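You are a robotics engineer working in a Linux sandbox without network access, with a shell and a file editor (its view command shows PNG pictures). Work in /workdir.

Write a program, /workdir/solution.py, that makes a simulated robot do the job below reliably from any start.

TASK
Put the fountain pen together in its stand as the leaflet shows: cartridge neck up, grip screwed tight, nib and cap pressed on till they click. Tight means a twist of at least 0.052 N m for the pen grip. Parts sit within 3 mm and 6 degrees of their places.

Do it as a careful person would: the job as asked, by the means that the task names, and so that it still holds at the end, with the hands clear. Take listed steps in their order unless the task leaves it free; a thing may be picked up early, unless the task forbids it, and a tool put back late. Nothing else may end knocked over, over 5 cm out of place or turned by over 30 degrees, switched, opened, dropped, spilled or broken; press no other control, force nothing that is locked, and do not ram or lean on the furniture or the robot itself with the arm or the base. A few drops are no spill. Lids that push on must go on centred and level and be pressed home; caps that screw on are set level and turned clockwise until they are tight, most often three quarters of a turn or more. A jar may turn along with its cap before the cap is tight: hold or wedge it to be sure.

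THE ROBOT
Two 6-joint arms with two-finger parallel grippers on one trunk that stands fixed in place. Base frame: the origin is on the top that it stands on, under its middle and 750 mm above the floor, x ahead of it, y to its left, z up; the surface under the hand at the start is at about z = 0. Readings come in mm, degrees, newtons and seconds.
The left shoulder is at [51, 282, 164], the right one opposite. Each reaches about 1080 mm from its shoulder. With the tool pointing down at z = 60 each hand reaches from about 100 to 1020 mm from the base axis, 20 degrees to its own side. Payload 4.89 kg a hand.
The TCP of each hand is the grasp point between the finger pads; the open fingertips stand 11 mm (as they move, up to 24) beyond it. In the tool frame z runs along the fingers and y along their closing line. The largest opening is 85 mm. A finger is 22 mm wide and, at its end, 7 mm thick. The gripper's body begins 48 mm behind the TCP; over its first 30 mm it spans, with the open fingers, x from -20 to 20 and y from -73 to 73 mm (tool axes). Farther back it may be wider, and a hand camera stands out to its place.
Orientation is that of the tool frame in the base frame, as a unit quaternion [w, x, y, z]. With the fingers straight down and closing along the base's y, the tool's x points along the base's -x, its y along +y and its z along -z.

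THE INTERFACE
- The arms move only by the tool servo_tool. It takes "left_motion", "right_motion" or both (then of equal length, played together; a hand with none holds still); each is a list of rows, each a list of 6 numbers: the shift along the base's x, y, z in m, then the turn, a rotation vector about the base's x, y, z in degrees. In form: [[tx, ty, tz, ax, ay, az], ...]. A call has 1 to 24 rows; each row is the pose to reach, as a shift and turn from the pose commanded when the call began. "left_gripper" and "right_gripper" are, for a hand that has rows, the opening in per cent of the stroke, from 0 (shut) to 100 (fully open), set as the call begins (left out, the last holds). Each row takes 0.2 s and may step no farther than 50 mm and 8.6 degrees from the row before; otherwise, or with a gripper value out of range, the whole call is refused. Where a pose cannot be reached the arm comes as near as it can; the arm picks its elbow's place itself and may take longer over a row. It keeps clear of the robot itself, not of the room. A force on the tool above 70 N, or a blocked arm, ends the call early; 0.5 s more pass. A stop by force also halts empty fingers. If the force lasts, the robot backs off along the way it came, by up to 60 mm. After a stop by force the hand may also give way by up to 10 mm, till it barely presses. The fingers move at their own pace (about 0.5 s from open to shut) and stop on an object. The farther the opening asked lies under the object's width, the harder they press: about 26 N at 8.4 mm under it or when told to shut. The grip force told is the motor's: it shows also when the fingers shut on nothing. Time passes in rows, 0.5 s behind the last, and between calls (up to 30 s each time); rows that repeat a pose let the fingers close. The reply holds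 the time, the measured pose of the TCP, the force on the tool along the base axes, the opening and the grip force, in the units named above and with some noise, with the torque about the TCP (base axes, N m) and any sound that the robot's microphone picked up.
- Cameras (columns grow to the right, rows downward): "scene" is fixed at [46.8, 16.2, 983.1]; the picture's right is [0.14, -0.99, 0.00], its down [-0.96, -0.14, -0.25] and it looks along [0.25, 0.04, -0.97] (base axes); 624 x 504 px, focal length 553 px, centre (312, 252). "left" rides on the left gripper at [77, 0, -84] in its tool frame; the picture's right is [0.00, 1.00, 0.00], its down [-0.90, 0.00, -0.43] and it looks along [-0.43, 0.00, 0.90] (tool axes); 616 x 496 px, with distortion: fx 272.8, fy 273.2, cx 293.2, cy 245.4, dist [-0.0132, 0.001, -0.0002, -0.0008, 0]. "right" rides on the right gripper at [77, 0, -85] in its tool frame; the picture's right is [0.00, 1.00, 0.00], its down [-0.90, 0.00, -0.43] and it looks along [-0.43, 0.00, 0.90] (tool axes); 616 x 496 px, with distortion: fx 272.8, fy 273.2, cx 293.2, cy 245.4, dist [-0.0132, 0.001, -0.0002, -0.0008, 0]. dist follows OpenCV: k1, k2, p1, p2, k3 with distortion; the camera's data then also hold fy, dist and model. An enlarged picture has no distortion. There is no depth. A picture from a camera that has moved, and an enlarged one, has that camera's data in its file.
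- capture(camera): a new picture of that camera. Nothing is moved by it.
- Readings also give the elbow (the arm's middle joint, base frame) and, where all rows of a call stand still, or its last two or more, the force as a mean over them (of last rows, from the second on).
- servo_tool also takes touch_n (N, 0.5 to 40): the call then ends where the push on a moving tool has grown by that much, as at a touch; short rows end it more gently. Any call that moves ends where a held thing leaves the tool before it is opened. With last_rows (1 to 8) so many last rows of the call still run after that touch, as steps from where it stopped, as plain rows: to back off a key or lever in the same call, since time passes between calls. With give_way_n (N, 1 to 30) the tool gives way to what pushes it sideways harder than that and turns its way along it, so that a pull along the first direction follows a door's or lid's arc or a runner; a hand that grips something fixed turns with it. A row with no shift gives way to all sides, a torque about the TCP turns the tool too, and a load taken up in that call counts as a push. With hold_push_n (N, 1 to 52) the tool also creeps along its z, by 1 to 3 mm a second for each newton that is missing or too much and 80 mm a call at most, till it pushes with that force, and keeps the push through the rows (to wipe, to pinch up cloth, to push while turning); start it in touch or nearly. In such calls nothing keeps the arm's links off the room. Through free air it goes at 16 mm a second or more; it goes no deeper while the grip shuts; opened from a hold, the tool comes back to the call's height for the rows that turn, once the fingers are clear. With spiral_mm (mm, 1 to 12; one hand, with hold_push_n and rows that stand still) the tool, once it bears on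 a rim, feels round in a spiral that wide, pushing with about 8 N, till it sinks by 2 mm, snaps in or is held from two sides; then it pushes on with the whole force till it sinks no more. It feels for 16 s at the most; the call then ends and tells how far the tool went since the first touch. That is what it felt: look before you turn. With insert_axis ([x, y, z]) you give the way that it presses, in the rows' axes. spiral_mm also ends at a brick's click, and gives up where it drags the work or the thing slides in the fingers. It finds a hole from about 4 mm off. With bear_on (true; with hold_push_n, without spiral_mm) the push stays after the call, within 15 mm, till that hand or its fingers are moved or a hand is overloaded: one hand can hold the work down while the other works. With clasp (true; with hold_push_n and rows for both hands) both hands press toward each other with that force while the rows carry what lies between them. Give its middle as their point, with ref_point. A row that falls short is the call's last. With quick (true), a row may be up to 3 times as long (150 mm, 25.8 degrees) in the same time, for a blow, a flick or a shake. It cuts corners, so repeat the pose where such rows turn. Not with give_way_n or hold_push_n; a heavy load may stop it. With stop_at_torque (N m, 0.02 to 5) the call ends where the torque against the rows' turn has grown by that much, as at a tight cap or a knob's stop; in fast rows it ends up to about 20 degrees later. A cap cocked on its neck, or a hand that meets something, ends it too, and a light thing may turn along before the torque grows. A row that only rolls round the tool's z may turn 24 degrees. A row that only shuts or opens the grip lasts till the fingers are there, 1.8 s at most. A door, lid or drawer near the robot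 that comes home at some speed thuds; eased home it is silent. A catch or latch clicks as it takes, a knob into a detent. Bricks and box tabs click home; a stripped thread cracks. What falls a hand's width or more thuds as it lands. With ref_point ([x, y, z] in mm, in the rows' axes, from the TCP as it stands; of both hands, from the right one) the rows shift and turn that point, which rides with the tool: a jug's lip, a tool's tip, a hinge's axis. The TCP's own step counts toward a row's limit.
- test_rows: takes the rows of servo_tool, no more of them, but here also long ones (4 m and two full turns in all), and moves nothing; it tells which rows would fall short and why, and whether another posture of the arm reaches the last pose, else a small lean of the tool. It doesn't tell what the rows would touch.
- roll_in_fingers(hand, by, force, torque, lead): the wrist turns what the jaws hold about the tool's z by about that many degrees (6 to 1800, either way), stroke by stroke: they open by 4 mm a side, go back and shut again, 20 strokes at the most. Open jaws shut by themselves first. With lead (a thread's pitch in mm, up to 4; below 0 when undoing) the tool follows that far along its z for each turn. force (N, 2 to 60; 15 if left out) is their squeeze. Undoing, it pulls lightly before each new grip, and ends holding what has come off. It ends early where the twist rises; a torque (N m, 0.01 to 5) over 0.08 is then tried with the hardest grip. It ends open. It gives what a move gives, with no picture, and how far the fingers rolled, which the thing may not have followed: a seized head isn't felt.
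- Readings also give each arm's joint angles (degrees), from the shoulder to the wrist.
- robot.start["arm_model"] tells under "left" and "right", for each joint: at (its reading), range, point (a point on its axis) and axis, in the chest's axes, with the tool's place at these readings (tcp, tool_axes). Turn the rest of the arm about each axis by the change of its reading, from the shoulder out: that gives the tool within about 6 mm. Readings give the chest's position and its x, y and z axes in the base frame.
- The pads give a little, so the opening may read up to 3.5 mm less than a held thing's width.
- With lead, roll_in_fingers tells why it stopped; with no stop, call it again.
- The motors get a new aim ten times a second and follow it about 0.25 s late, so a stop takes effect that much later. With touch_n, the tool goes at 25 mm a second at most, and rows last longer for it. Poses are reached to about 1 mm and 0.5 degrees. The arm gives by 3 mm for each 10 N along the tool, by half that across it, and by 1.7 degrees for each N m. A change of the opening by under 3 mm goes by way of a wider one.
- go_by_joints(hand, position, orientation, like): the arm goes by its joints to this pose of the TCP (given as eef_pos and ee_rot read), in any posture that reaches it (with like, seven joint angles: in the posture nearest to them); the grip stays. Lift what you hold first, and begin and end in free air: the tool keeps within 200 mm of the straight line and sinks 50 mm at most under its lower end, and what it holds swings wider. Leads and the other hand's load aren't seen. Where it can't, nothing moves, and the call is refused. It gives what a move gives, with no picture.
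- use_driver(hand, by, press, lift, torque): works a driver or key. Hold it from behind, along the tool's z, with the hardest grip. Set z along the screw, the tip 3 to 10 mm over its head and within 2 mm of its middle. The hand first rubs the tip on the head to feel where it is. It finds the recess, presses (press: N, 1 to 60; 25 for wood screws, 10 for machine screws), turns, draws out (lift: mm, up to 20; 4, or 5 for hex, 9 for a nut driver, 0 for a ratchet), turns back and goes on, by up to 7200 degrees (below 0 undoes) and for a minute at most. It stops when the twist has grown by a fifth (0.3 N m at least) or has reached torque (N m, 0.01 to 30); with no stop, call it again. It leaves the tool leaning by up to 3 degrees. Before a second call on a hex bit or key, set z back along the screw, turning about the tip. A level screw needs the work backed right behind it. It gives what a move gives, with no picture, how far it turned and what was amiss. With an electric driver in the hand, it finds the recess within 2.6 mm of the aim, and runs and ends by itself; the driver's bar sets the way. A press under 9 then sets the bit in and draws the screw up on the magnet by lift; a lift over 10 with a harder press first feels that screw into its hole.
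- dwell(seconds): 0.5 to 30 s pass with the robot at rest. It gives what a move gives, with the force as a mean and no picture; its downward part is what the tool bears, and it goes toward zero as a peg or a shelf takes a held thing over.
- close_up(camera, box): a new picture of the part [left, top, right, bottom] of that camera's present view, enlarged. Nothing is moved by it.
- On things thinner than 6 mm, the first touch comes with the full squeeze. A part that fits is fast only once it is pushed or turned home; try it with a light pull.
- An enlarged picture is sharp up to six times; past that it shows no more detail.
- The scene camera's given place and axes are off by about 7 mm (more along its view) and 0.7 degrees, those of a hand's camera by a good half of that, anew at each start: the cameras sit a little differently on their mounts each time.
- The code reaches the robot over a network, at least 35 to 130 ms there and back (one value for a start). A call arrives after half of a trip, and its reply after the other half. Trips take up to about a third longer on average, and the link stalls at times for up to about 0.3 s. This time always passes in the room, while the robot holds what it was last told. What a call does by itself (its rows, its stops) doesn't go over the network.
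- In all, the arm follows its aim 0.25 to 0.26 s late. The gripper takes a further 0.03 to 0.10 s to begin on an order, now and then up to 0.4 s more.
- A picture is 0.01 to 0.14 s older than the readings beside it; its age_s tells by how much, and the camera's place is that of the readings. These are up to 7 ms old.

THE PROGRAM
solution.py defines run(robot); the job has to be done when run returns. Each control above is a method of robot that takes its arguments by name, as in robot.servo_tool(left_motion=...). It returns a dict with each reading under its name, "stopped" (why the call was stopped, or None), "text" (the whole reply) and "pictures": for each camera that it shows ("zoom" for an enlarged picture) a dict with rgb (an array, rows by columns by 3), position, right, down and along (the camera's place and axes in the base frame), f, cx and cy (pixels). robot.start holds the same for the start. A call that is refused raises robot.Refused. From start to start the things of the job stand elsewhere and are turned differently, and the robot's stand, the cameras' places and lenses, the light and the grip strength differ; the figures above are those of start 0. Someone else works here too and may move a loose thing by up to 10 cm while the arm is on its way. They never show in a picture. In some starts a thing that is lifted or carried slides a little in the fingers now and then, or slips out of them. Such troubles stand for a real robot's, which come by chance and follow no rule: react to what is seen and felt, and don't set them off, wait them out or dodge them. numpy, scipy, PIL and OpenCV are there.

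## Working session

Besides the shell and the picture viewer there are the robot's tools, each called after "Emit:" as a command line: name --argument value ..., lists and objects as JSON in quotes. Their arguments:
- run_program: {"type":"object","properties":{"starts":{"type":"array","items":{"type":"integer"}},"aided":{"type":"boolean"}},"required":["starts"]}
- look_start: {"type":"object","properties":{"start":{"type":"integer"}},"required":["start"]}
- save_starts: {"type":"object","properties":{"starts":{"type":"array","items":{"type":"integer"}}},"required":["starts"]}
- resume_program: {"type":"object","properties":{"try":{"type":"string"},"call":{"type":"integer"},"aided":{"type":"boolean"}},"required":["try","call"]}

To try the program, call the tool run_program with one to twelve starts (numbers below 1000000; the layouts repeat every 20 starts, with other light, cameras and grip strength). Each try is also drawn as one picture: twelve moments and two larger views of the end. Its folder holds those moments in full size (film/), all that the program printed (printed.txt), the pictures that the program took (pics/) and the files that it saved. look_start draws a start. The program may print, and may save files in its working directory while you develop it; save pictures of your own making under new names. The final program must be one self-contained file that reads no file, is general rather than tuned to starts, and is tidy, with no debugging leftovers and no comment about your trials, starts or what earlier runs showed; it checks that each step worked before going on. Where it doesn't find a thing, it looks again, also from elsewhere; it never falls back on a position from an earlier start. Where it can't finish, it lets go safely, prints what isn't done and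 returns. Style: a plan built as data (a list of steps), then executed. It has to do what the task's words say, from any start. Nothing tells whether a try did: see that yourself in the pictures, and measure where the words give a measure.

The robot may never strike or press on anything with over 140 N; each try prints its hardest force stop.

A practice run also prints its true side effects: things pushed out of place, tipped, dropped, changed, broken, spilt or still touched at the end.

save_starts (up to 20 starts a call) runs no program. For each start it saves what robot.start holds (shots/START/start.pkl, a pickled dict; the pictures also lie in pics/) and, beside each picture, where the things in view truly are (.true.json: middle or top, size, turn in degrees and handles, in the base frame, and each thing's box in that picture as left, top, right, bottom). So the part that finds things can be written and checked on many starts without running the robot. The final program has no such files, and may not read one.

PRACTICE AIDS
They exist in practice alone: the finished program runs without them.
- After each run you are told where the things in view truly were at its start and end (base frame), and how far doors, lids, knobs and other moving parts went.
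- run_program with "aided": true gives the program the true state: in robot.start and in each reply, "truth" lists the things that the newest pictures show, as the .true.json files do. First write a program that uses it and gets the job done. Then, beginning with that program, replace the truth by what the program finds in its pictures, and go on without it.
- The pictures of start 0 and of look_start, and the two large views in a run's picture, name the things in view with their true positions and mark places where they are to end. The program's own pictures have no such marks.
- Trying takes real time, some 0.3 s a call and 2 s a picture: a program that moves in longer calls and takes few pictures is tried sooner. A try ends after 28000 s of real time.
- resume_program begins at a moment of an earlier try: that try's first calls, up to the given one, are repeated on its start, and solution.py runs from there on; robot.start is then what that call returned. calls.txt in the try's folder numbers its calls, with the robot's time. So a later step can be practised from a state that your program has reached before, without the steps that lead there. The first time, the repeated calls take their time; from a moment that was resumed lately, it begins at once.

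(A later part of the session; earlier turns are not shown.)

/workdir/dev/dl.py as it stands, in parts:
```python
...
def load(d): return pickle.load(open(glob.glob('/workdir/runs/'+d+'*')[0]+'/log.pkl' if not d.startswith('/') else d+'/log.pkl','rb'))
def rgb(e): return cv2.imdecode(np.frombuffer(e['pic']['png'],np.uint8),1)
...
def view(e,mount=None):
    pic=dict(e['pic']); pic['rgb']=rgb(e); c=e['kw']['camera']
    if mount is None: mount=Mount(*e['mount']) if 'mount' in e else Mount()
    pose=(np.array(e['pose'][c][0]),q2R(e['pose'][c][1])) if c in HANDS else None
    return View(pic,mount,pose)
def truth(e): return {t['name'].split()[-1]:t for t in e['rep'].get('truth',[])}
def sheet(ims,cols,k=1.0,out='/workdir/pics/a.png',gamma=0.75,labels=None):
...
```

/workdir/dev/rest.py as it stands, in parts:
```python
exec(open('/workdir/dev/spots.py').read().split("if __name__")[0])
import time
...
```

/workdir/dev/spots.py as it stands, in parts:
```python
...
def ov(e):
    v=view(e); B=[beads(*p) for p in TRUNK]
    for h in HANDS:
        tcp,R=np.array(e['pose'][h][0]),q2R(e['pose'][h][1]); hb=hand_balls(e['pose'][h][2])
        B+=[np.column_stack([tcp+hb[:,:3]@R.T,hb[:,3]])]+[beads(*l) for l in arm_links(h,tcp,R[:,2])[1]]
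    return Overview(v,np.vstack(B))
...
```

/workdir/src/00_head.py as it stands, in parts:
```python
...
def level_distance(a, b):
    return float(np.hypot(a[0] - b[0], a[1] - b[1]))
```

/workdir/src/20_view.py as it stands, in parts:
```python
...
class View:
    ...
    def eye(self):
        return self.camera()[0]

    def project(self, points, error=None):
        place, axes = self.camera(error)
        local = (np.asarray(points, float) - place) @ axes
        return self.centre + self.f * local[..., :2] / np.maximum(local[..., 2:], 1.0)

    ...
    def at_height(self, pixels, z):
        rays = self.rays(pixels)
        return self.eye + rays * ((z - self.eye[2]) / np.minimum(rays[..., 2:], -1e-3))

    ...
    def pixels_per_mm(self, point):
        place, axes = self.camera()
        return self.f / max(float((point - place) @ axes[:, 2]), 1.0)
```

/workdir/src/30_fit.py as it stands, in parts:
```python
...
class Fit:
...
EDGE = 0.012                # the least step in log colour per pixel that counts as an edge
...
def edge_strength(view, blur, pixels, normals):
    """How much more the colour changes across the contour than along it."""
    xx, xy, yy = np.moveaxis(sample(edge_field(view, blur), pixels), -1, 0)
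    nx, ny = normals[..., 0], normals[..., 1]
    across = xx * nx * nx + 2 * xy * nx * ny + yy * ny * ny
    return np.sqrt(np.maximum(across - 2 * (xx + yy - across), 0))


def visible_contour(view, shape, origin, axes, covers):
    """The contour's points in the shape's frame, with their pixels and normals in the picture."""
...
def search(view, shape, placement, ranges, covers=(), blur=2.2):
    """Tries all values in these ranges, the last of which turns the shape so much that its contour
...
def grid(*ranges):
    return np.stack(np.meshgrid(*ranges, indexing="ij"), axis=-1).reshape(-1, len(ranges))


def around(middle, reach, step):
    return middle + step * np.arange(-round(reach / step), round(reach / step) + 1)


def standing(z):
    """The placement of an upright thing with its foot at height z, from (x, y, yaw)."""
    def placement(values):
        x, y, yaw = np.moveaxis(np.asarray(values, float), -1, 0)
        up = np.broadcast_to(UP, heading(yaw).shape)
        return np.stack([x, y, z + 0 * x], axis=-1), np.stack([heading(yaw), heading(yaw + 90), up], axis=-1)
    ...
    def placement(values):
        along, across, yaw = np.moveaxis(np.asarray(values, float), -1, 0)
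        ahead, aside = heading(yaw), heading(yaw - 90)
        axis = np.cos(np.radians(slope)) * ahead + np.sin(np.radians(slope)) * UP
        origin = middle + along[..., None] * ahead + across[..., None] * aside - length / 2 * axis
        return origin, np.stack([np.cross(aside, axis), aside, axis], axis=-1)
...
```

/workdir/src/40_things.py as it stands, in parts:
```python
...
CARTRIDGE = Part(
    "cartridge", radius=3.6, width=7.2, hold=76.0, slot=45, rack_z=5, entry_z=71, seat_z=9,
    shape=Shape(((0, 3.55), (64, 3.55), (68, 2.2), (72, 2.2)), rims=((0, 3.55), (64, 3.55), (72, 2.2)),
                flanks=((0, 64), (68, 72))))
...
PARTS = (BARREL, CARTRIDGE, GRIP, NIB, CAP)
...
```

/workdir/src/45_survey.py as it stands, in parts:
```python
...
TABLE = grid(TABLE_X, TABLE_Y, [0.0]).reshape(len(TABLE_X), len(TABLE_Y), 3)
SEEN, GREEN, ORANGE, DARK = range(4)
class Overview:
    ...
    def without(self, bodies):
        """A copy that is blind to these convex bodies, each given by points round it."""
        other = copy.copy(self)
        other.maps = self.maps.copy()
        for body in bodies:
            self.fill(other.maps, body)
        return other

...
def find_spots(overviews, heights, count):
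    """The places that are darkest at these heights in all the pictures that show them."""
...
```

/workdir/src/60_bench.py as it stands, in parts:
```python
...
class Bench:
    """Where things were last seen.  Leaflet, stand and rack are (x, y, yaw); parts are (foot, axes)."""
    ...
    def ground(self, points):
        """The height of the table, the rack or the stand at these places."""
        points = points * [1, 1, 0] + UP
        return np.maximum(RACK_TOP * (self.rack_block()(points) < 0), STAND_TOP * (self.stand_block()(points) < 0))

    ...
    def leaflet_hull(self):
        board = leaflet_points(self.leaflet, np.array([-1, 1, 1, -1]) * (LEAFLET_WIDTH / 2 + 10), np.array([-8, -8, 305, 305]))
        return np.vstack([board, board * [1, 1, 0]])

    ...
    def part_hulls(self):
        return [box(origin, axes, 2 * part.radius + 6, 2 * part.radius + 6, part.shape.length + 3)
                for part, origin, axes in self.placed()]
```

```bash
cd /workdir && cat dev/build.sh dev/wrap.py dev/x6.py dev/d.sh dev/rep.py dev/sub.py; sed -n 1,40p dev/show.py
```

```text
#!/bin/bash
# build.sh final | dev [extra files]
cd /workdir
if [ "$1" = final ]; then cat src/*.py > solution.py; else shift; cat src/*.py "$@" dev/wrap.py > solution.py; fi
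python3 -m py_compile solution.py && wc -l solution.py

# ---- development wrapper (not part of the final program)
import pickle as _pk, time as _time, traceback as _tb
_LOG=[]; _NOTE=['']
class _Rec:
    def __init__(s,r): s._r=r; s.start=r.start; s.Refused=r.Refused; s.last=dict(r.start); s.n=0
    def __getattr__(s,name):
        def f(**kw):
            rep=getattr(s._r,name)(**kw); s.n+=1
            s.last.update({k:v for k,v in rep.items() if k!='pictures'})
            fr=[x.name for x in _tb.extract_stack()[:-1] if x.filename.endswith('solution.py') or x.filename=='<string>']
            e=dict(n=s.n,call=name,kw=kw,stack=fr,note=_NOTE[0],rep={k:v for k,v in rep.items() if k!='pictures'},
                   pose={h:(s.last[h+'_eef_pos'],s.last[h+'_ee_rot'],s.last[h+'_gripper_width']) for h in HANDS},t=s.last['time_s'])
            if rep.get('pictures'):
                pic=dict(list(rep['pictures'].values())[0]); pic['png']=cv2.imencode('.png',pic.pop('rgb'))[1].tobytes(); e['pic']=pic
                if 'arms' in _DEV and kw.get('camera') in HANDS:
                    m=_DEV['arms'][kw['camera']].mount; e['mount']=(m.error.copy(),m.offset.copy())
            _LOG.append(e); return rep
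        return f
_DEV={}
_run=run
def run(robot):
    r=_Rec(robot); _DEV['robot']=r
    try: _run(r)
    finally: _pk.dump(_LOG,open('log.pkl','wb'))
_DBG=[]
def _dbg(*a):
    r=_DEV.get('robot'); open('dbg.txt','a').write(f"#{r.n} t{r.last['time_s']:.0f} "+' '.join(str(x) for x in a)+'\n')
_vi=View.__init__
def _vinit(s,*a,**k): _vi(s,*a,**k); s.entry=_LOG[-1]
View.__init__=_vinit
_refine=refine
def refine(views,shape,placement,start,spread,covers=(),*a,**k):
    f=_refine(views,shape,placement,start,spread,covers,*a,**k)
    name=next((p.name for p in PARTS if p.shape is shape),'stand' if shape is STAND else 'rack')
    for v in views:
        v.entry.setdefault('fits',[]).append(dict(name=name,origin=f.origin,axes=f.axes,support=f.support,px=visible_contour(v,shape,f.origin,f.axes,covers)[1].astype(np.float32)))
        v.entry['mount']=(v.mount.error.copy(),v.mount.offset.copy())
    return f
# drops each part once on its way to the stand
_dropped=set(); _tr=Mover.travel
def _travel(s,pose,opening=None):
    arm=s.arm; st=[x.name for x in _tb.extract_stack()]
    if arm.hold and st[-2]=='put_in' and arm.hold.part not in _dropped:
        part=arm.hold.part; _dropped.add(part)
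        S=s.link.robot.start; rng=np.random.default_rng(int(abs(S['left_eef_pos'][0]*10+S['right_eef_pos'][1]*100))+PARTS.index(part)+_SEED)
        f=rng.uniform(0,0.9); p=arm.tcp+f*(pose[0]-arm.tcp)
        with contextlib.suppress(NoWay): _tr(s,(p,arm.axes))
        d=unit(pose[0]-p)*0.02; _dbg('DROP',part.name,np.round(arm.foot)); arm.hold=None
        arm.play([[*map(float,d*(i+1)),0,0,0] for i in range(2)],opening=part.width+10)
        raise Trouble('(dropped)')
    return _tr(s,pose,opening)
Mover.travel=_travel; _SEED=0
#!/bin/bash
# d.sh RUN : the recovery's lines
grep -v " tap \| turned \| twist \| press \| face \| screw " /workdir/runs/$1/dbg.txt | tr -s ' ' | cut -c1-${2:-170}
# rep.py RUNPREFIX : one line a try on troubles and on weak fits
exec(open('/workdir/dev/dl.py').read())
from collections import defaultdict
for d in sorted(glob.glob('/workdir/runs/'+sys.argv[1]+'*'),key=lambda s:int(s.split('start')[-1])):
    L=load(d); out=[]; last={}; sup=defaultdict(lambda:1); ref={}
    for e in L:
        for f in e.get('fits',[]):
            k=f['name'][:4]+('H' if 'see_hold' in e['stack'] else ''); sup[k]=min(sup[k],f['support'])
        T=truth(e) if 'pic' in e else {}
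        for n,t in T.items():
            if n in('stand','rack','leaflet') or (n=='grip' and t['foot_top_z'][0]<1):
                if n in last and level_distance(last[n],t['centre'])>4: out.append(f"#{e['n']} {n} moved {np.subtract(t['centre'],last[n])[:2]}")
                last[n]=t['centre']
        if 'see_hold' in e['stack'] and T and e.get('fits'):
            n=e['fits'][0]['name']; h=e['kw']['camera']; tcp,R=np.array(e['pose'][h][0]),q2R(e['pose'][h][1])
            if n in T:
                x=np.r_[(np.array(T[n]['centre'])-tcp)@R,T[n]['tilt'],T[n]['yaw']-bearing(-R[:,0])]
                if 'fetch' in e['stack']: ref[n]=x
                elif n in ref:
                    dx=x-ref[n]; dx[4]=wrap(dx[4])
                    if abs(dx[:3]).max()>1.8 or abs(dx[3])>1 or abs(dx[4])>4: out.append(f"#{e['n']} {n} slid {np.round(dx,1)}")
        if e['rep'].get('stopped') and 'force on the tool changed' not in e['rep']['stopped'] and 'torque grew' not in e['rep']['stopped']: out.append(f"#{e['n']} {e['rep']['stopped'][:110]}")
    dbg=open(d+'/dbg.txt').read().split('\n') if os.path.exists(d+'/dbg.txt') else []
    taps={l.split()[3][:4]:int(l.split()[4]) for l in dbg if ' tap ' in l and l.split()[4]!='0'}
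    print(d.split('start')[-1],{h for h in HANDS if any(e['kw'].get('camera')==h for e in L)},'taps',taps,'weak',{k:round(v,2) for k,v in sup.items() if v<.65},*out)
def sub(f,*pairs):
    f='/workdir/'+f; s=open(f).read()
    for a,b in pairs:
        assert a in s,(f,a); s=s.replace(a,b)
    open(f,'w').write(s)
# show.py RUN n1 n2 ... | RUN a-b  [k=scale] [c=cols] [raw]
exec(open('/workdir/dev/dl.py').read())
L=load(sys.argv[1]); k=0.6; c=4; ns=[]; raw=False; crop=None
for a in sys.argv[2:]:
    if a.startswith('k='): k=float(a[2:])
    elif a.startswith('c='): c=int(a[2:])
    elif a=='raw': raw=True
    elif a=='crop': crop=1
    elif '-' in a: x,y=map(int,a.split('-')); ns+=range(x,y+1)
    else: ns.append(int(a))
ims=[];lab=[]
for e in L:
    if e['n'] in ns and 'pic' in e:
        im=(255*(rgb(e)/255.)**.7).astype(np.uint8); t=f"{e['n']} {e['stack'][-5] if len(e['stack'])>5 else ''}"
        for f in e.get('fits',[])[-2:]:
            t+=f" {f['name'][:4]} {f['support']:.2f}"
            if not raw:
                for p in f['px']: cv2.circle(im,(int(p[0]*16),int(p[1]*16)),int(12/min(k,1)),(255,0,0),-1,cv2.LINE_AA,4)
        ims.append(im[:,130:-130] if crop else im); lab.append(t)
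sheet(ims,min(c,len(ims)),k,gamma=1,labels=lab)
```

```bash
cd /workdir && dev/d.sh 025_start0 190 | tail -n +1 | head -90; cat runs/025_start0/printed.txt | tail -30
```

```text
#24 t49 see grip [ 1. 1. 0. -1. 0. 0.] 0.13
#24 t49 spot grip [339. 195. 0.]
#26 t52 standing [337. 194. 0.] 0.86
#29 t59 see barrel [-0.5 1.1 -0. -0.2 0. -1.1] 0.96
#33 t64 see barrel [-0. 0.6 -0. 0.2 0. 0.6] 0.91
#38 t69 hold barrel [-0. 0.3 -0. -0.1 0. 0.9] 0.85 [-0. 0.3 -0. -0.1 0. 0.9] 0.85
#41 t75 DROP barrel [257. 70. 96.]
#42 t76 TROUBLE (dropped)
#52 t93 see barrel [-5.1 1.3 0. 0. 0. 10.8] 0.1
#55 t96 height barrel [ 0. -1.3 2. 0.1 0. 12.4] 0.17
#62 t115 spot barrel [258. 81. 0.]
#64 t118 standing [257. 79. 0.] 0.86
#66 t121 see barrel [-0.2 -0.4 -0. -0. -0.1 1.6] 0.95
#70 t126 see barrel [-0.2 -0.1 -0. -0.1 -0. -2.9] 0.87
#73 t130 hold barrel [-0.1 -0.1 -0. -0.1 0. -0.1] 0.79 [-0.1 -0.1 -0. -0.1 0. -0.1] 0.8
#78 t136 hold barrel [ 0.9 -0.1 0. 0.6 0. 2.8] 0.6 [0.5 0.2 1.3 0. 0.3 0.3] 0.82
#90 t154 height barrel [-0. -0.6 -0.3 -0.6 -0.1 1.8] 0.89
#92 t159 see cartridge [ 0.4 0.7 0. 0. 0. -0. ] 0.9
#96 t163 see cartridge [ 0.2 0.2 -0. -0. -0. 1.5] 0.75
#99 t166 hold cartridge [-0.3 0.1 -0. -0.1 -0. -0.5] 0.79 [-0.3 0. -0. -0.1 -0. -0.4] 0.73
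#102 t173 DROP cartridge [249. 101. 105.]
#103 t174 TROUBLE (dropped)
#113 t191 see cartridge [-5.9 -0.2 0. 0.9 0. -0. ] 0.2
#116 t194 height cartridge [-0. 1.8 -3.6 -0.1 -0. -0. ] 0.26
#123 t211 spot cartridge [288. 36. 0.]
#125 t214 standing [278. 38. 0.] 0.29
#125 t214 lying [0.53, 0.4, 0.36, 0.31]
#131 t238 ends 3 [(np.float64(0.36), [235.0, 31.0, 1.0], [1.0, -0.04, 0.06]), (np.float64(0.33), [307.0, 28.0, -1.0], [-1.0, 0.04, 0.03]), (np.float64(0.39), [293.0, 32.0, 20.0], [-0.01, -1.
#131 t238 bore [np.float64(0.25), np.float64(0.17)]
#131 t238 spot cartridge [249. 36. 0.]
#133 t246 standing [241. 37. 0.] 0.42
#133 t246 lying [0.38, 0.35, 0.34, 0.28]
#133 t246 spot cartridge [264. 9. 0.]
#135 t259 standing [263. 20. 20.] 0.22
#135 t259 lying [0.27, 0.25, 0.22, 0.17]
#135 t259 spot cartridge [294. -69. 0.]
#137 t273 standing [280. -73. 0.] 0.14
#137 t273 lying [0.21, 0.18, 0.17, 0.17]
#137 t273 spot cartridge [387. 231. 0.]
#139 t288 standing [401. 239. 0.] 0.28
#139 t288 lying [0.21]
#139 t288 spot cartridge [384. 261. 0.]
#141 t292 standing [389. 260. -0.] 0.17
#141 t292 lying [0.2]
#141 t292 spot cartridge [300. -3. 0.]
#143 t298 standing [287. 10. -0.] 0.0
#143 t298 lying [0.32, 0.29, 0.29, 0.2]
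#143 t298 spot cartridge [393. 204. 0.]
#145 t311 standing [408. 196. 0.] 0.23
#145 t311 lying [0.18]
#145 t311 spot cartridge [384. 267. 0.]
#147 t316 standing [389. 261. -0.] 0.18
#147 t316 lying [0.22]
#147 t316 spot cartridge [387. 240. 0.]
#149 t321 standing [401. 240. 0.] 0.29
#149 t321 lying [0.31]
#149 t321 spot cartridge [390. 213. 0.]
#151 t326 standing [398. 220. -0.] 0.15
#151 t326 lying [0.25]
#151 t326 spot cartridge [297. -27. 0.]
#153 t332 standing [285. -27. -0.] 0.09
#153 t332 lying [0.34, 0.26, 0.21, 0.07]
#153 t332 spot cartridge [381. 294. 0.]
#155 t347 standing [392. 295. 0.] 0.33
#155 t347 lying [0.31]
#155 t347 spot cartridge [ 291. -174. 0.]
#157 t354 standing [ 280. -179. 0.] 0.0
#157 t354 lying [0.39, 0.38, 0.27, 0.26]
#165 t380 see cartridge [-6.1 -0.7 0. 1. 0. -0. ] 0.18
#168 t383 height cartridge [-0. -1.7 -2.6 0.1 -0. 0. ] 0.62
#171 t385 height cartridge [-0. -1.7 -3.8 0.1 -0. -0. ] 0.47
#174 t389 height cartridge [-0. -0.2 -2.5 0.1 -0. -0. ] 0.36
#174 t389 TROUBLE the cartridge is not to be seen in its place
#185 t409 see cartridge [-6.8 0.7 0. 0. 0. 0. ] 0.19
#188 t412 height cartridge [-0. -1.9 -2.7 0.1 -0.1 0. ] 0.44
#195 t430 spot cartridge [276. 36. 0.]
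#197 t432 standing [267. 39. 0.] 0.29
#197 t432 lying [0.51, 0.4, 0.38, 0.15]
#203 t457 ends 3 [(np.float64(0.38), [235.0, 31.0, 2.0], [1.0, -0.04, 0.06]), (np.float64(0.31), [307.0, 28.0, 0.0], [-1.0, 0.04, 0.01]), (np.float64(0.2), [301.0, 35.0, 3.0], [-0.93, 0.01, 
#203 t457 bore [np.float64(-0.22), np.float64(-0.11)]
#203 t457 spot cartridge [246. 39. 0.]
#205 t465 standing [254. 37. 20.] 0.3
#205 t465 lying [0.4, 0.39, 0.3, 0.29]
#205 t465 spot cartridge [264. 12. 0.]
#207 t477 standing [264. 26. 20.] 0.2
#207 t477 lying [0.24, 0.22, 0.2, 0.12]
#207 t477 spot cartridge [300. 27. 0.]
#209 t491 standing [286. 36. 0.] 0.11
#209 t491 lying [0.53, 0.29, 0.29, 0.22]
#215 t517 ends 3 [(np.float64(0.38), [234.0, 31.0, 5.0], [1.0, -0.04, -0.01]), (np.float64(0.34), [306.0, 28.0, 1.0], [-1.0, 0.05, 0.04]), (np.float64(0.16), [293.0, 33.0, 27.0], [0.08, -0.9
Trying to stand the barrel in the stand: (dropped).
Trying to put the cartridge into the barrel, neck up: (dropped).
Trying to let go of the cartridge and check it: the cartridge is not to be seen in its place.
Trying to put the cartridge into the barrel, neck up: the cartridge is not to be seen.
Trying to put the cartridge into the barrel, neck up: the cartridge is not to be seen.
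Trying to put the cartridge into the barrel, neck up: the cartridge is not to be seen.
Trying to put the cartridge into the barrel, neck up: the cartridge is not to be seen.
Trying to put the cartridge into the barrel, neck up: the cartridge is not to be seen.
Not done: put the cartridge into the barrel, neck up; let go of the cartridge and check it; set the grip on the barrel; screw the grip tight; let go of the grip and check it; set the nib into the grip; press the nib on till it clicks; let go of the nib and check it; set the cap over the nib; press the cap on till it clicks; let go of the cap and check it.
```

```bash
cd /workdir && python3 dev/show.py 025_start0 104-125 k=0.5 c=4; cat dev/dl.py; python3 - <<'E'
import sys
sys.argv=['x']
exec(open('/workdir/dev/dl.py').read())
L=load('025_start0')
for e in L:
    if 'pic' in e and 100<e['n']<126:
        T=truth(e); print(e['n'],e['stack'][-6:-3],T.get('cartridge'),T.get('stand',{}).get('centre'))
E
```

```text
import pickle,glob,sys,os
for _f in sorted(glob.glob('/workdir/src/*.py')): exec(compile(open(_f).read(),_f,'exec'))
from PIL import Image
def load(d): return pickle.load(open(glob.glob('/workdir/runs/'+d+'*')[0]+'/log.pkl' if not d.startswith('/') else d+'/log.pkl','rb'))
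def rgb(e): return cv2.imdecode(np.frombuffer(e['pic']['png'],np.uint8),1)
def q2R(q): return Rotation.from_quat([q[1],q[2],q[3],q[0]]).as_matrix()
def view(e,mount=None):
    pic=dict(e['pic']); pic['rgb']=rgb(e); c=e['kw']['camera']
    if mount is None: mount=Mount(*e['mount']) if 'mount' in e else Mount()
    pose=(np.array(e['pose'][c][0]),q2R(e['pose'][c][1])) if c in HANDS else None
    return View(pic,mount,pose)
def truth(e): return {t['name'].split()[-1]:t for t in e['rep'].get('truth',[])}
def sheet(ims,cols,k=1.0,out='/workdir/pics/a.png',gamma=0.75,labels=None):
    o=[]
    h=max(i.shape[0] for i in ims); w=max(i.shape[1] for i in ims)
    for n,a in enumerate(ims):
        b=np.zeros((h,w,3),np.uint8); b[:a.shape[0],:a.shape[1]]=a
        b=cv2.resize(b,None,fx=k,fy=k,interpolation=cv2.INTER_AREA); b=(255*(b/255.)**gamma).astype(np.uint8)
        if labels: cv2.putText(b,str(labels[n]),(3,13),0,.45,(255,255,0),1)
        o.append(b)
    o+=[o[0]*0]*(-len(o)%cols)
    Image.fromarray(np.vstack([np.hstack(o[j:j+cols]) for j in range(0,len(o),cols)])).save(out)
def overlay(v,shape,origin,axes,covers=(),im=None,col=(255,0,0)):
    im=(255*(v.rgb/255.)**.7).astype(np.uint8) if im is None else im
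    _,px,_=visible_contour(v,shape,origin,axes,covers)
    for p in px: cv2.circle(im,(int(p[0]*16),int(p[1]*16)),20,col,-1,cv2.LINE_AA,4)
    return im
def recal(L,hand='right'):
    E=[e for e in L if 'pic' in e and 'calibrate' in e['stack'] and e['kw']['camera']==hand][-5:]; M=Mount(E[0]['mount'][0].copy(),E[0]['mount'][1]); f=E[0]['fits'][-1]
    refine([view(e,M) for e in E],STAND,standing(0),[*f['origin'][:2],bearing(f['axes'][:,0])],(8,8,5),reaches=(5,3,2),calibrate=True); return M
107 ['recover', 'survey', 'overview'] {'name': 'ink cartridge', 'centre': [247.0, 143.0, 66.0], 'size': [7.0, 7.0, 72.0], 'yaw': -95.0, 'tilt': 0, 'foot_top_z': [30.0, 102.0]} [244.0, 181.0, 15.0]
109 ['recover', 'survey', 'overview'] {'name': 'ink cartridge', 'centre': [247.0, 143.0, 66.0], 'size': [7.0, 7.0, 72.0], 'yaw': -95.0, 'tilt': 0, 'foot_top_z': [30.0, 102.0]} [244.0, 181.0, 15.0]
111 ['recover', 'survey', 'overview'] {'name': 'ink cartridge', 'centre': [247.0, 143.0, 66.0], 'size': [7.0, 7.0, 72.0], 'yaw': -95.0, 'tilt': 0, 'foot_top_z': [30.0, 102.0]} [244.0, 181.0, 15.0]
113 ['survey', 'find_in_rack', 'see'] {'name': 'ink cartridge', 'centre': [247.0, 143.0, 66.0], 'size': [7.0, 7.0, 72.0], 'yaw': -95.0, 'tilt': 0, 'foot_top_z': [30.0, 102.0]} [244.0, 181.0, 15.0]
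115 ['find_in_pen', 'height_in_pen', 'see_stand'] {'name': 'ink cartridge', 'centre': [247.0, 143.0, 66.0], 'size': [7.0, 7.0, 72.0], 'yaw': -95.0, 'tilt': 0, 'foot_top_z': [30.0, 102.0]} [244.0, 181.0, 15.0]
116 ['survey', 'find_in_pen', 'height_in_pen'] {'name': 'ink cartridge', 'centre': [247.0, 143.0, 66.0], 'size': [7.0, 7.0, 72.0], 'yaw': -95.0, 'tilt': 0, 'foot_top_z': [30.0, 102.0]} [244.0, 181.0, 15.0]
118 ['find_loose', 'dark_spots', 'overview'] {'name': 'ink cartridge', 'centre': [247.0, 143.0, 66.0], 'size': [7.0, 7.0, 72.0], 'yaw': -95.0, 'tilt': 0, 'foot_top_z': [30.0, 102.0]} [244.0, 181.0, 15.0]
120 ['find_loose', 'dark_spots', 'overview'] {'name': 'ink cartridge', 'centre': [247.0, 143.0, 66.0], 'size': [7.0, 7.0, 72.0], 'yaw': -95.0, 'tilt': 0, 'foot_top_z': [30.0, 102.0]} [244.0, 181.0, 15.0]
123 ['find_loose', 'dark_spots', 'overview'] {'name': 'ink cartridge', 'centre': [247.0, 143.0, 66.0], 'size': [7.0, 7.0, 72.0], 'yaw': -95.0, 'tilt': 0, 'foot_top_z': [30.0, 102.0]} [244.0, 181.0, 15.0]
125 ['recover', 'survey', 'find_loose'] {'name': 'ink cartridge', 'centre': [247.0, 143.0, 66.0], 'size': [7.0, 7.0, 72.0], 'yaw': -95.0, 'tilt': 0, 'foot_top_z': [30.0, 102.0]} [244.0, 181.0, 15.0]
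```

View /workdir/pics/a.png

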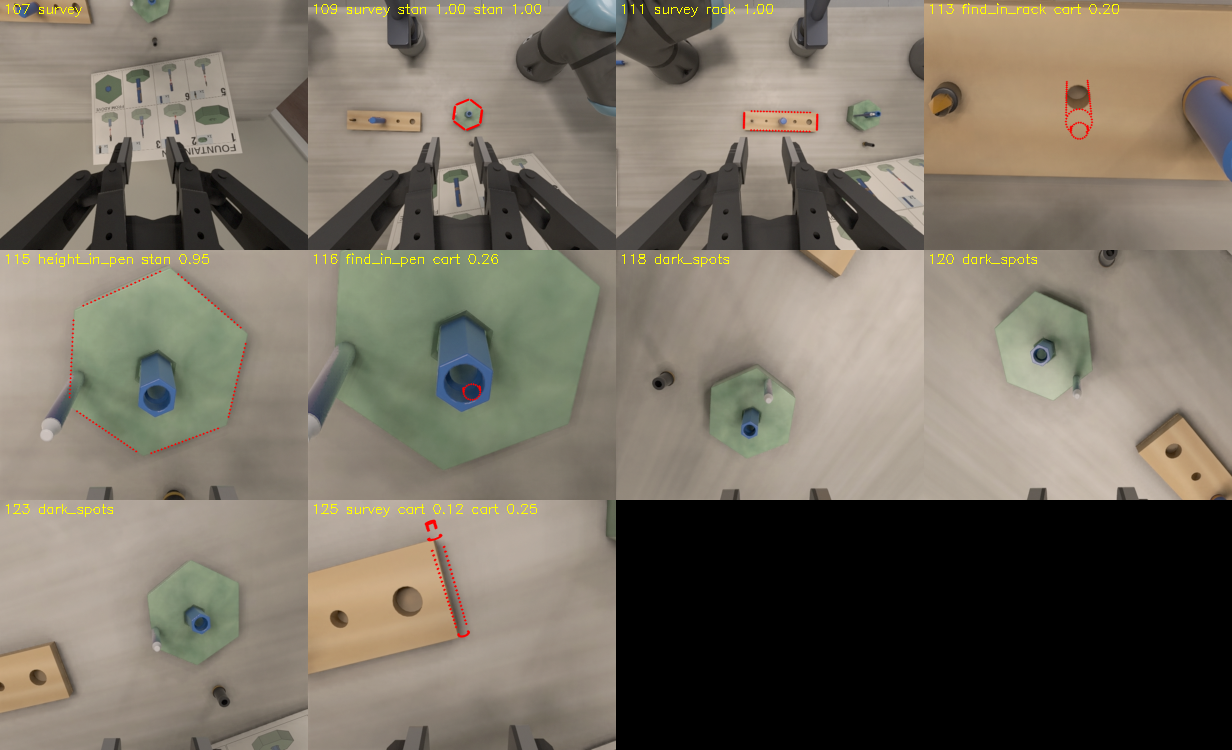

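```bash
cd /workdir && python3 - <<'E'
import glob,re,numpy as np
from collections import defaultdict
D=defaultdict(list)
for f in glob.glob('runs/02[012]_*/dbg.txt'):
    for l in open(f):
        m=re.search(r'height (\w+) \[(.*)\] ([\d.]+)',l)
        if m: D[m[1]].append([*map(float,m[2].split()),float(m[3])])
for k,v in D.items():
    v=np.array(v); print(k,len(v),'lat',v[:,1].min(),v[:,1].max(),'h',np.percentile(v[:,2],[0,10,50,90,100]),'sup',np.percentile(v[:,6],[0,10,50]))
E
cat dev/spots.py; dev/d.sh 025_start8 150 | head -30; dev/d.sh 025_start3 150 | grep -A14 "DROP nib"
```

```text
barrel 25 lat -0.2 0.4 h [-1.   -0.86 -0.5  -0.2   0.2 ] sup [0.87  0.914 0.95 ]
cartridge 25 lat -0.7 0.5 h [-1.6  -0.86 -0.3  -0.1   0.4 ] sup [0.62 0.7  0.84]
grip 36 lat -1.0 0.3 h [-4.7  -4.1   0.05  1.25  4.3 ] sup [0.15  0.16  0.865]
nib 24 lat -0.4 0.2 h [-0.8  -0.6  -0.25  0.44  0.7 ] sup [0.61  0.67  0.735]
cap 24 lat -0.3 0.4 h [-0.3  -0.1   0.2   1.01  1.3 ] sup [0.84  0.853 0.88 ]
exec(open('/workdir/dev/dl.py').read())
def ov(e):
    v=view(e); B=[beads(*p) for p in TRUNK]
    for h in HANDS:
        tcp,R=np.array(e['pose'][h][0]),q2R(e['pose'][h][1]); hb=hand_balls(e['pose'][h][2])
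        B+=[np.column_stack([tcp+hb[:,:3]@R.T,hb[:,3]])]+[beads(*l) for l in arm_links(h,tcp,R[:,2])[1]]
    return Overview(v,np.vstack(B))
def scene(d):
    L=load('/workdir/'+d); E=[e for e in L if 'pic' in e and 'overview' in e['stack'] and '_drops' in e['stack']]
    T={}
    for e in E: T.update(truth(e))
    b=Bench(); xyz=lambda n:np.r_[T[n]['centre'][:2],T[n]['yaw']]
    b.stand,b.rack,b.leaflet=xyz('stand'),xyz('rack'),xyz('leaflet'); b.racked=[]
    for e in E:
        if 'mount' not in e: e['mount']=next(x['mount'] for x in L[::-1] if 'mount' in x and x['kw']['camera']==e['kw']['camera'])
    return L,E,T,b
if __name__=='__main__' and len(sys.argv)>1:
    ims=[]
    for d in sorted(glob.glob('runs/023_*'))[:4]:
        L,E,T,b=scene(d)
        for e in E[1:3]:
            o=ov(e); ims+=[o.view.rgb[:330,100:520],np.dstack([(np.clip(o.maps[...,DARK],0,1)*255).astype(np.uint8)]*3)[:330,100:520]]
    sheet(ims,4,0.9,gamma=1)
#24 t49 see grip [-6.2 -0.9 -0. -3.1 -0. -0. ] 0.12
#24 t49 spot grip [216. 87. 0.]
#26 t51 standing [215. 86. -0.] 0.88
#29 t58 see barrel [-2.4 0.5 -0. 0. 0. 0.2] 0.93
#33 t63 see barrel [ 0.2 0.2 -0. 0.2 -0. 2.1] 0.85
#37 t67 hold barrel [ 0.5 -0.2 0. 0.4 0. -0.4] 0.88 [ 0.5 -0.2 -0. 0.4 0. -0.4] 0.89
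#40 t73 DROP barrel [115. 140. 96.]
#41 t74 TROUBLE (dropped)
#51 t91 see barrel [-4.8 0.3 0. -0. 0. 7.3] 0.12
#54 t94 height barrel [ -0. -0.5 -4.2 -0. -0. -19.2] 0.12
#61 t114 spot barrel [ 96. 135. 0.]
#63 t116 standing [108. 131. 20.] 0.33
#63 t116 lying [0.84, 0.54, 0.5, 0.42, 0.28]
#67 t147 ends 3 [(np.float64(0.85), [99.0, 164.0, 7.0], [-0.31, -0.95, 0.0]), (np.float64(0.72), [77.0, 101.0, 8.0], [0.32, 0.95, -0.0]), (np.float64(
#67 t147 bore [np.float64(0.22), np.float64(0.22)]
#67 t147 TROUBLE there is no room to take hold of the barrel
#76 t173 TROUBLE there is no room to take hold of the barrel
#84 t188 TROUBLE there is no room to take hold of the barrel
#92 t203 TROUBLE there is no room to take hold of the barrel
#100 t220 TROUBLE there is no room to take hold of the barrel
#108 t237 TROUBLE there is no room to take hold of the barrel
#317 t557 DROP nib [291. -97. 119.]
#318 t558 TROUBLE (dropped)
#328 t575 see nib [ -3.3 0.2 0. 1. 0. -12.1] 0.22
#331 t579 height nib [-0. -1.3 -6. -0. -0. 10.6] 0.36
#338 t598 spot nib [291. -90. 0.]
#340 t600 standing [283. -96. -0.] 0.0
#340 t600 lying [0.23, 0.18, 0.14, 0.11]
#340 t600 spot nib [294. 12. 0.]
#342 t618 standing [283. 26. 0.] 0.31
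#342 t618 lying [0.43, 0.41, 0.24, 0.23]
#347 t644 ends 3 [(np.float64(0.23), [286.0, 28.0, 22.0], [0.14, -0.99, -0.05]), (np.float64(0.13), [290.0, -10.0, 20.0], [-0.1, 0.95, 0.28]), (np.flo
#347 t644 bore [np.float64(0.79), np.float64(0.27)]
#347 t644 spot nib [297. -21. 0.]
#349 t650 standing [298. -35. 0.] 0.29
#349 t650 lying [0.33, 0.33, 0.28, 0.27]
```

```bash
cd /workdir && dev/d.sh 025_start3 130 | grep -A400 "DROP nib" | grep -v "spot\|lying\|bore\|ends" | sed -n 1,30p; python3 - <<'E'
import sys
sys.argv=['x']
exec(open('/workdir/dev/dl.py').read())
for r in ('025_start8','025_start3'):
    L=load(r); T={}
    for e in L:
        if 'pic' in e: T.update(truth(e))
    print(r,{k:(v['centre'],v['yaw'],v['tilt']) for k,v in T.items()})
E
python3 dev/show.py 025_start3 329-341 k=0.5 c=4 raw
```

```text
#317 t557 DROP nib [291. -97. 119.]
#318 t558 TROUBLE (dropped)
#328 t575 see nib [ -3.3 0.2 0. 1. 0. -12.1] 0.22
#331 t579 height nib [-0. -1.3 -6. -0. -0. 10.6] 0.36
#340 t600 standing [283. -96. -0.] 0.0
#342 t618 standing [283. 26. 0.] 0.31
#349 t650 standing [298. -35. 0.] 0.29
#351 t665 standing [301. -65. 0.] 0.36
#353 t682 standing [ 311. -187. 0.] 0.28
#355 t700 standing [ 309. -150. 0.] 0.31
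#357 t719 standing [ 307. -130. 0.] 0.37
#359 t737 standing [256. 1. 0.] 0.27
#361 t758 standing [452. 383. 0.] 0.25
#363 t767 standing [301. -67. 0.] 0.41
#365 t785 standing [ 310. -159. 0.] 0.26
#367 t804 standing [298. -5. 20.] 0.38
#369 t822 standing [ 307. -134. 0.] 0.26
#371 t841 standing [299. -45. 0.] 0.3
#379 t873 see nib [ -3.2 0.3 0. 1. 0. -11.6] 0.23
#382 t877 height nib [-0. -1.4 -5.8 -0. -0. 10.9] 0.35
#391 t898 standing [285. -97. 0.] 0.91
#391 t898 TROUBLE there is no room to take hold of the nib
#399 t914 TROUBLE there is no room to take hold of the nib
#407 t929 TROUBLE there is no room to take hold of the nib
#415 t944 TROUBLE there is no room to take hold of the nib
#423 t959 TROUBLE there is no room to take hold of the nib
#431 t973 TROUBLE there is no room to take hold of the nib
025_start8 {'stand': ([76.0, 219.0, 15.0], -81.0, 0), 'barrel': ([88.0, 133.0, 8.0], -18.0, 90), 'cartridge': ([131.0, -21.0, 41.0], -90.0, 0), 'nib': ([130.0, -66.0, 28.0], -90.0, 0), 'cap': ([130.0, 24.0, 51.0], -90.0, 0), 'leaflet': ([377.0, 320.0, 133.0], -96.0, 0), 'rack': ([131.0, 24.0, 17.0], -90.0, 0), 'grip': ([215.0, 86.0, 19.0], 110.0, 0)}
025_start3 {'stand': ([333.0, 172.0, 15.0], 125.0, 0), 'barrel': ([333.0, 172.0, 38.0], -115.0, 0), 'cartridge': ([333.0, 172.0, 45.0], -82.0, 0), 'grip': ([333.0, 172.0, 83.0], 77.0, 0), 'nib': ([291.0, -89.0, 40.0], -77.0, 0), 'cap': ([269.0, -89.0, 51.0], -85.0, 0), 'leaflet': ([550.0, 252.0, 133.0], -88.0, 0), 'rack': ([270.0, -88.0, 17.0], -85.0, 0)}
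```

View /workdir/pics/a.png

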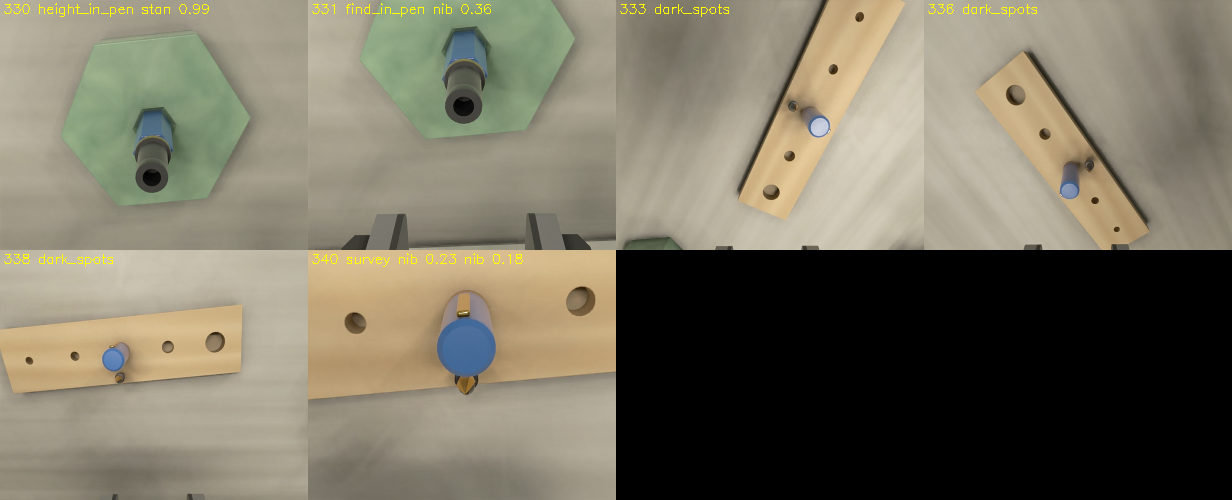

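```bash
cd /workdir && cat dev/x5.py; ls runs | grep "02[345]"; python3 - <<'E'
import sys
sys.argv=['x']
exec(open('/workdir/dev/dl.py').read())
L=load('023_start0') if glob.glob('runs/023_start0') else load('023')
print([(e['n'],e['stack'][-4],e['pic']['f']) for e in L if 'pic' in e and 'overview' in e['stack']])
E
```

```text
def _drops(s):
    rng=np.random.default_rng(int(abs(s.link.robot.start['left_eef_pos'][0]*10+s.link.robot.start['right_eef_pos'][1]*100)))
    at={}
    for part in (GRIP,BARREL,CARTRIDGE,CAP,NIB):
        try:
            s.fetch(part)
        except Trouble as t:
            print('fetch',part.name,t); s.let_go(); continue
        arm=s.arm
        turns,tcp,axes,gaps=s.seats(arm.hand,arm.hold); b=np.argmax(gaps-abs(roll_of(arm.hand,tcp,axes))/60)
        goal=s.over(tcp[b]+(part.entry_z+34-s.goal(arm.hold))*UP,axes[b]); f=rng.uniform(0.0,0.8)
        p=arm.tcp+f*(goal[0]-arm.tcp)
        try: s.travel((p,arm.axes))
        except Trouble as t: print(t)
        at[part]=arm.foot; arm.hold=None
        d=unit(goal[0]-p)*0.02
        arm.play([[*map(float,d*(i+1)),0,0,0] for i in range(3)],opening=part.width+10)
        s.link.call('dwell',seconds=2); s.rise()
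    s.link.call('dwell',seconds=3)
    T={}
    for stops in SURVEYS:
        for stop in stops:
            with contextlib.suppress(NoWay):
                s.overview(*stop); T.update({t['name'].split()[-1]:t for t in _LOG[-1]['rep']['truth']})
    for part,p in at.items():
        t=T.get(part.name)
        _dbg('REST',part.name,np.round(p),t and (np.round(np.subtract(t['centre'],p*[1,1,0])),t['tilt'],t['foot_top_z']))
        if t:
            with contextlib.suppress(NoWay):
                if s.hover_near(np.array(t['centre'])):
                    c=np.array(t['centre'])+np.r_[rng.uniform(-8,8,2),0]
                    s.arm.look(c,55); _LOG[-1]['aim']=(part.name,c); s.arm.look(); _LOG[-1]['mount']=_LOG[-2]['mount']
PLAN[2:]=[Step('drops',_drops)]
023_start0
023_start21
023_start24
023_start3
023_start42
023_start45
023_start6
023_start8
024_start3
024_start6
025_start0
025_start3
025_start6
025_start8
[(7, 'overview', 266.0), (9, 'overview', 266.0), (11, 'overview', 266.0), (100, 'overview', 266.0), (102, 'overview', 266.0), (104, 'overview', 266.0), (106, 'overview', 266.0), (108, 'overview', 266.0), (110, 'overview', 266.0)]
```

```bash
cd /workdir && cat > dev/spots2.py <<'E'
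__name__='x'
exec(open('/workdir/dev/spots.py').read())
def cases(pre):
    for d in sorted(glob.glob('/workdir/runs/'+pre)):
        L=load(d); T={}; grp=[]; seen=Counter()
        for e in L:
            if 'pic' not in e: continue
            T.update(truth(e))
            if 'dark_spots' in e['stack']: grp.append(e)
            elif grp:
                name=next(p.name for p in PARTS[::-1] if p.name in grp[0]['note'].replace('into the barrel','').replace('on the barrel','').replace('into the grip','').replace('over the nib',''))
                seen[name]+=1
                if seen[name]<=2:
                    b=Bench(); xyz=lambda n:np.r_[T[n]['centre'][:2],T[n]['yaw']]
                    b.stand,b.rack,b.leaflet=xyz('stand'),xyz('rack'),xyz('leaflet'); b.racked=[]
                    for p in PARTS:
                        if p.name!=name: b.loose[p]=standing(T[p.name]['foot_top_z'][0])(xyz(p.name))
                    for g in grp:
                        if 'mount' not in g: g['mount']=next(x['mount'] for x in L[::-1] if 'mount' in x and x['kw']['camera']==g['kw']['camera'])
                    yield d.split('/')[-1],next(p for p in PARTS if p.name==name),dict(T[name]),b,grp
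                grp=[]
def dist(part,t,s):
    c=np.array(t['centre'],float)
    return level_distance(c,s)-(part.shape.length/2-8 if t['tilt']>30 else 0)
def rank(part,t,S): return next((i for i,s in enumerate(S) if dist(part,t,s)<12),None)
E
cat > /tmp/t.py <<'E'
exec(open('/workdir/dev/spots2.py').read())
ims=[]
for d,part,t,b,grp in cases('025_*'):
    O=[ov(e).without([b.leaflet_hull(),*b.part_hulls()]) for e in grp]
    G=b.ground(TABLE)[...,None]
    r1=rank(part,t,find_spots(O,[G+z for z in (3,6,10)],8))
    r2=rank(part,t,find_spots(O,[G+z*part.shape.length for z in (.3,.5,.7)],8))
    # oddness
    for o in O:
        lv=np.log(cv2.GaussianBlur(o.view.rgb.astype(np.float32),(0,0),.8)+6)
        size=int(38*o.view.f/o.view.eye[2])|1
        bg=np.log(cv2.medianBlur(np.ascontiguousarray(o.view.rgb),size).astype(np.float32)+6)
        df=lv-bg; light=df.mean(2)
        odd=abs(light)+2.5*np.linalg.norm(df-light[...,None],axis=2)
        o.maps[...,DARK]=np.clip(odd,0,2)*o.maps[...,SEEN]
    r3=rank(part,t,find_spots(O,[G+z for z in (3,6,10)],8))
    r4=rank(part,t,find_spots(O,[G+z*part.shape.length for z in (.3,.5,.7)],8))
    print(d,part.name,t['centre'],t['tilt'],len(O),r1,r2,r3,r4)
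    if part is CARTRIDGE and len(ims)<12: ims+=[O[0].view.rgb,np.dstack([(np.clip(O[0].maps[...,DARK],0,1)*255).astype(np.uint8)]*3)]
sheet(ims,4,.5,gamma=1)
E
python3 /tmp/t.py
```

```text
025_start0 barrel [257.0, 79.0, 33.0] 0 3 0 0 3 0
025_start0 cartridge [247.0, 143.0, 66.0] 0 3 None None 7 5
025_start0 cartridge [247.0, 143.0, 66.0] 0 3 None 3 4 3
025_start3 barrel [323.0, 145.0, 63.0] 0 3 0 0 1 0
025_start3 cartridge [305.0, 23.0, 36.0] 0 3 None 1 None 4
025_start3 grip [308.0, 105.0, 19.0] 0 3 1 0 2 4
025_start3 nib [291.0, -89.0, 40.0] 0 3 0 3 3 0
025_start3 nib [291.0, -89.0, 40.0] 0 3 0 None 3 0
025_start6 barrel [95.0, 185.0, 63.0] 0 3 0 0 2 0
025_start6 cartridge [107.0, 91.0, 36.0] 0 3 3 2 None None
025_start6 grip [149.0, 112.0, 7.0] 95 3 0 0 0 0
025_start6 grip [215.0, 60.0, 7.0] 92 3 0 0 1 0
025_start6 nib [123.0, -38.0, 40.0] 0 3 1 1 0 0
025_start6 nib [122.0, -40.0, 40.0] 0 3 3 None 0 0
025_start6 cap [131.0, -55.0, 51.0] 0 3 0 0 0 0
025_start8 barrel [88.0, 133.0, 8.0] 90 3 0 0 0 0
```

View /workdir/pics/a.png

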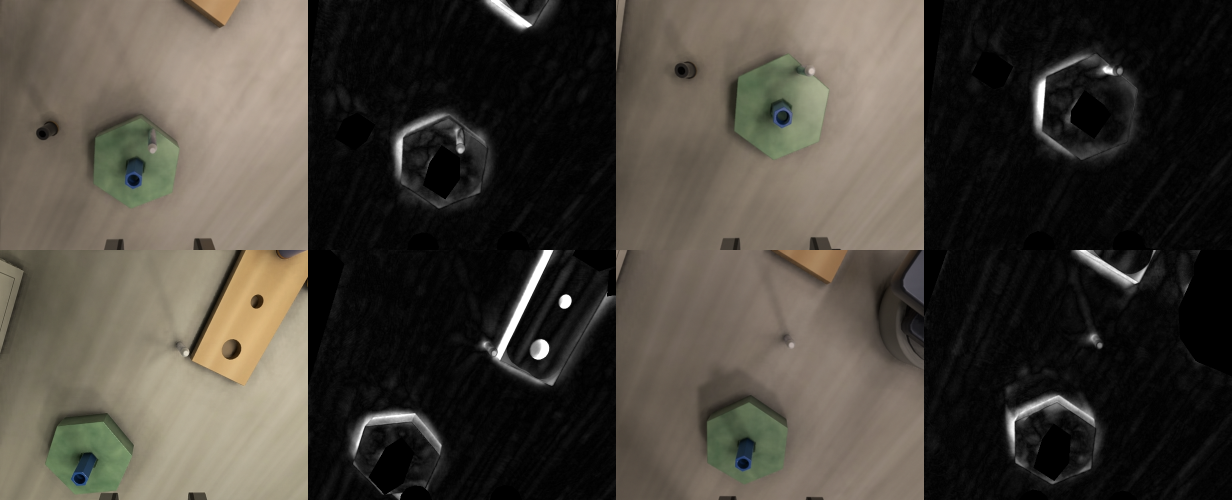

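```bash
cd /workdir && cat > /tmp/t.py <<'E'
exec(open('/workdir/dev/spots2.py').read())
import time
def scores_of(view,shape,placement,candidates,covers,blur):
    local,_,normals=visible_contour(view,shape,*placement(np.median(candidates,axis=0)),covers)
    origins,axes=placement(candidates)
    strength=edge_strength(view,blur,view.project(origins[:,None]+local@axes.transpose(0,2,1)),normals)
    return (strength/(strength+2*EDGE)).mean(1)
for d,part,t,b,grp in cases('025_*'):
    V=[view(e) for e in grp]; t0=time.time()
    c=np.mean([v.at_height(v.size/2,0) for v in V],axis=0)
    pl=lambda v: standing(b.ground(v))(v)
    C=grid(around(c[0],90,1),around(c[1],90,1),[0.])
    S=np.array([scores_of(v,part.shape,pl,C,(),1.5) for v in V])
    out=[]
    for s in (S.sum(0),S.prod(0)**(1/3)*3):
        D=np.linalg.norm(C[:,:2]-t['centre'][:2],axis=1)
        out.append((round(s[D<4].max()/3,2) if (D<4).any() else None,round(s[D>8].max()/3,2)))
    print(d,part.name,t['centre'],t['tilt'],np.round(c),out,round(V[0].pixels_per_mm(c),1),round(time.time()-t0,1))
E
python3 /tmp/t.py | sed 's/np.float..//g'
```

```text
025_start0 barrel [257.0, 79.0, 33.0] 0 [253. 111.   0.] [((0.71), (0.32)), ((0.71), (0.32))] 1.9 4.8
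025_start0 cartridge [247.0, 143.0, 66.0] 0 [246. 141.   0.] [((0.57), (0.34)), ((0.56), (0.31))] 1.9 2.8
025_start0 cartridge [247.0, 143.0, 66.0] 0 [245. 202.   0.] [((0.48), (0.3)), ((0.48), (0.29))] 1.9 2.7
025_start3 barrel [323.0, 145.0, 63.0] 0 [338. 181.   0.] [((0.56), (0.34)), ((0.55), (0.34))] 1.9 4.7
025_start3 cartridge [305.0, 23.0, 36.0] 0 [312.  63.   0.] [((0.55), (0.26)), ((0.54), (0.22))] 1.9 2.7
025_start3 grip [308.0, 105.0, 19.0] 0 [321. 140.   0.] [((0.73), (0.63)), ((0.73), (0.63))] 1.9 4.3
025_start3 nib [291.0, -89.0, 40.0] 0 [296. -57.   0.] [((0.54), (0.35)), ((0.53), (0.34))] 1.9 2.4
025_start3 nib [291.0, -89.0, 40.0] 0 [296. -57.   0.] [((0.54), (0.34)), ((0.53), (0.34))] 1.9 2.5
025_start6 barrel [95.0, 185.0, 63.0] 0 [ 88. 215.   0.] [((0.61), (0.31)), ((0.6), (0.3))] 1.9 4.5
025_start6 cartridge [107.0, 91.0, 36.0] 0 [102. 131.   0.] [((0.55), (0.34)), ((0.54), (0.3))] 1.9 2.2
025_start6 grip [149.0, 112.0, 7.0] 95 [126. 124.   0.] [((0.33), (0.49)), ((0.32), (0.49))] 1.9 3.6
025_start6 grip [215.0, 60.0, 7.0] 92 [153. 120.   0.] [((0.32), (0.49)), ((0.27), (0.49))] 1.9 3.8
025_start6 nib [123.0, -38.0, 40.0] 0 [118.  -0.   0.] [((0.54), (0.31)), ((0.54), (0.29))] 1.9 2.6
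025_start6 nib [122.0, -40.0, 40.0] 0 [124. -38.   0.] [((0.63), (0.37)), ((0.63), (0.36))] 1.9 2.0
025_start6 cap [131.0, -55.0, 51.0] 0 [126. -17.   0.] [((0.76), (0.4)), ((0.76), (0.4))] 1.9 5.2
025_start8 barrel [88.0, 133.0, 8.0] 90 [ 98. 176.   0.] [((0.26), (0.29)), ((0.2), (0.27))] 1.9 3.7
```

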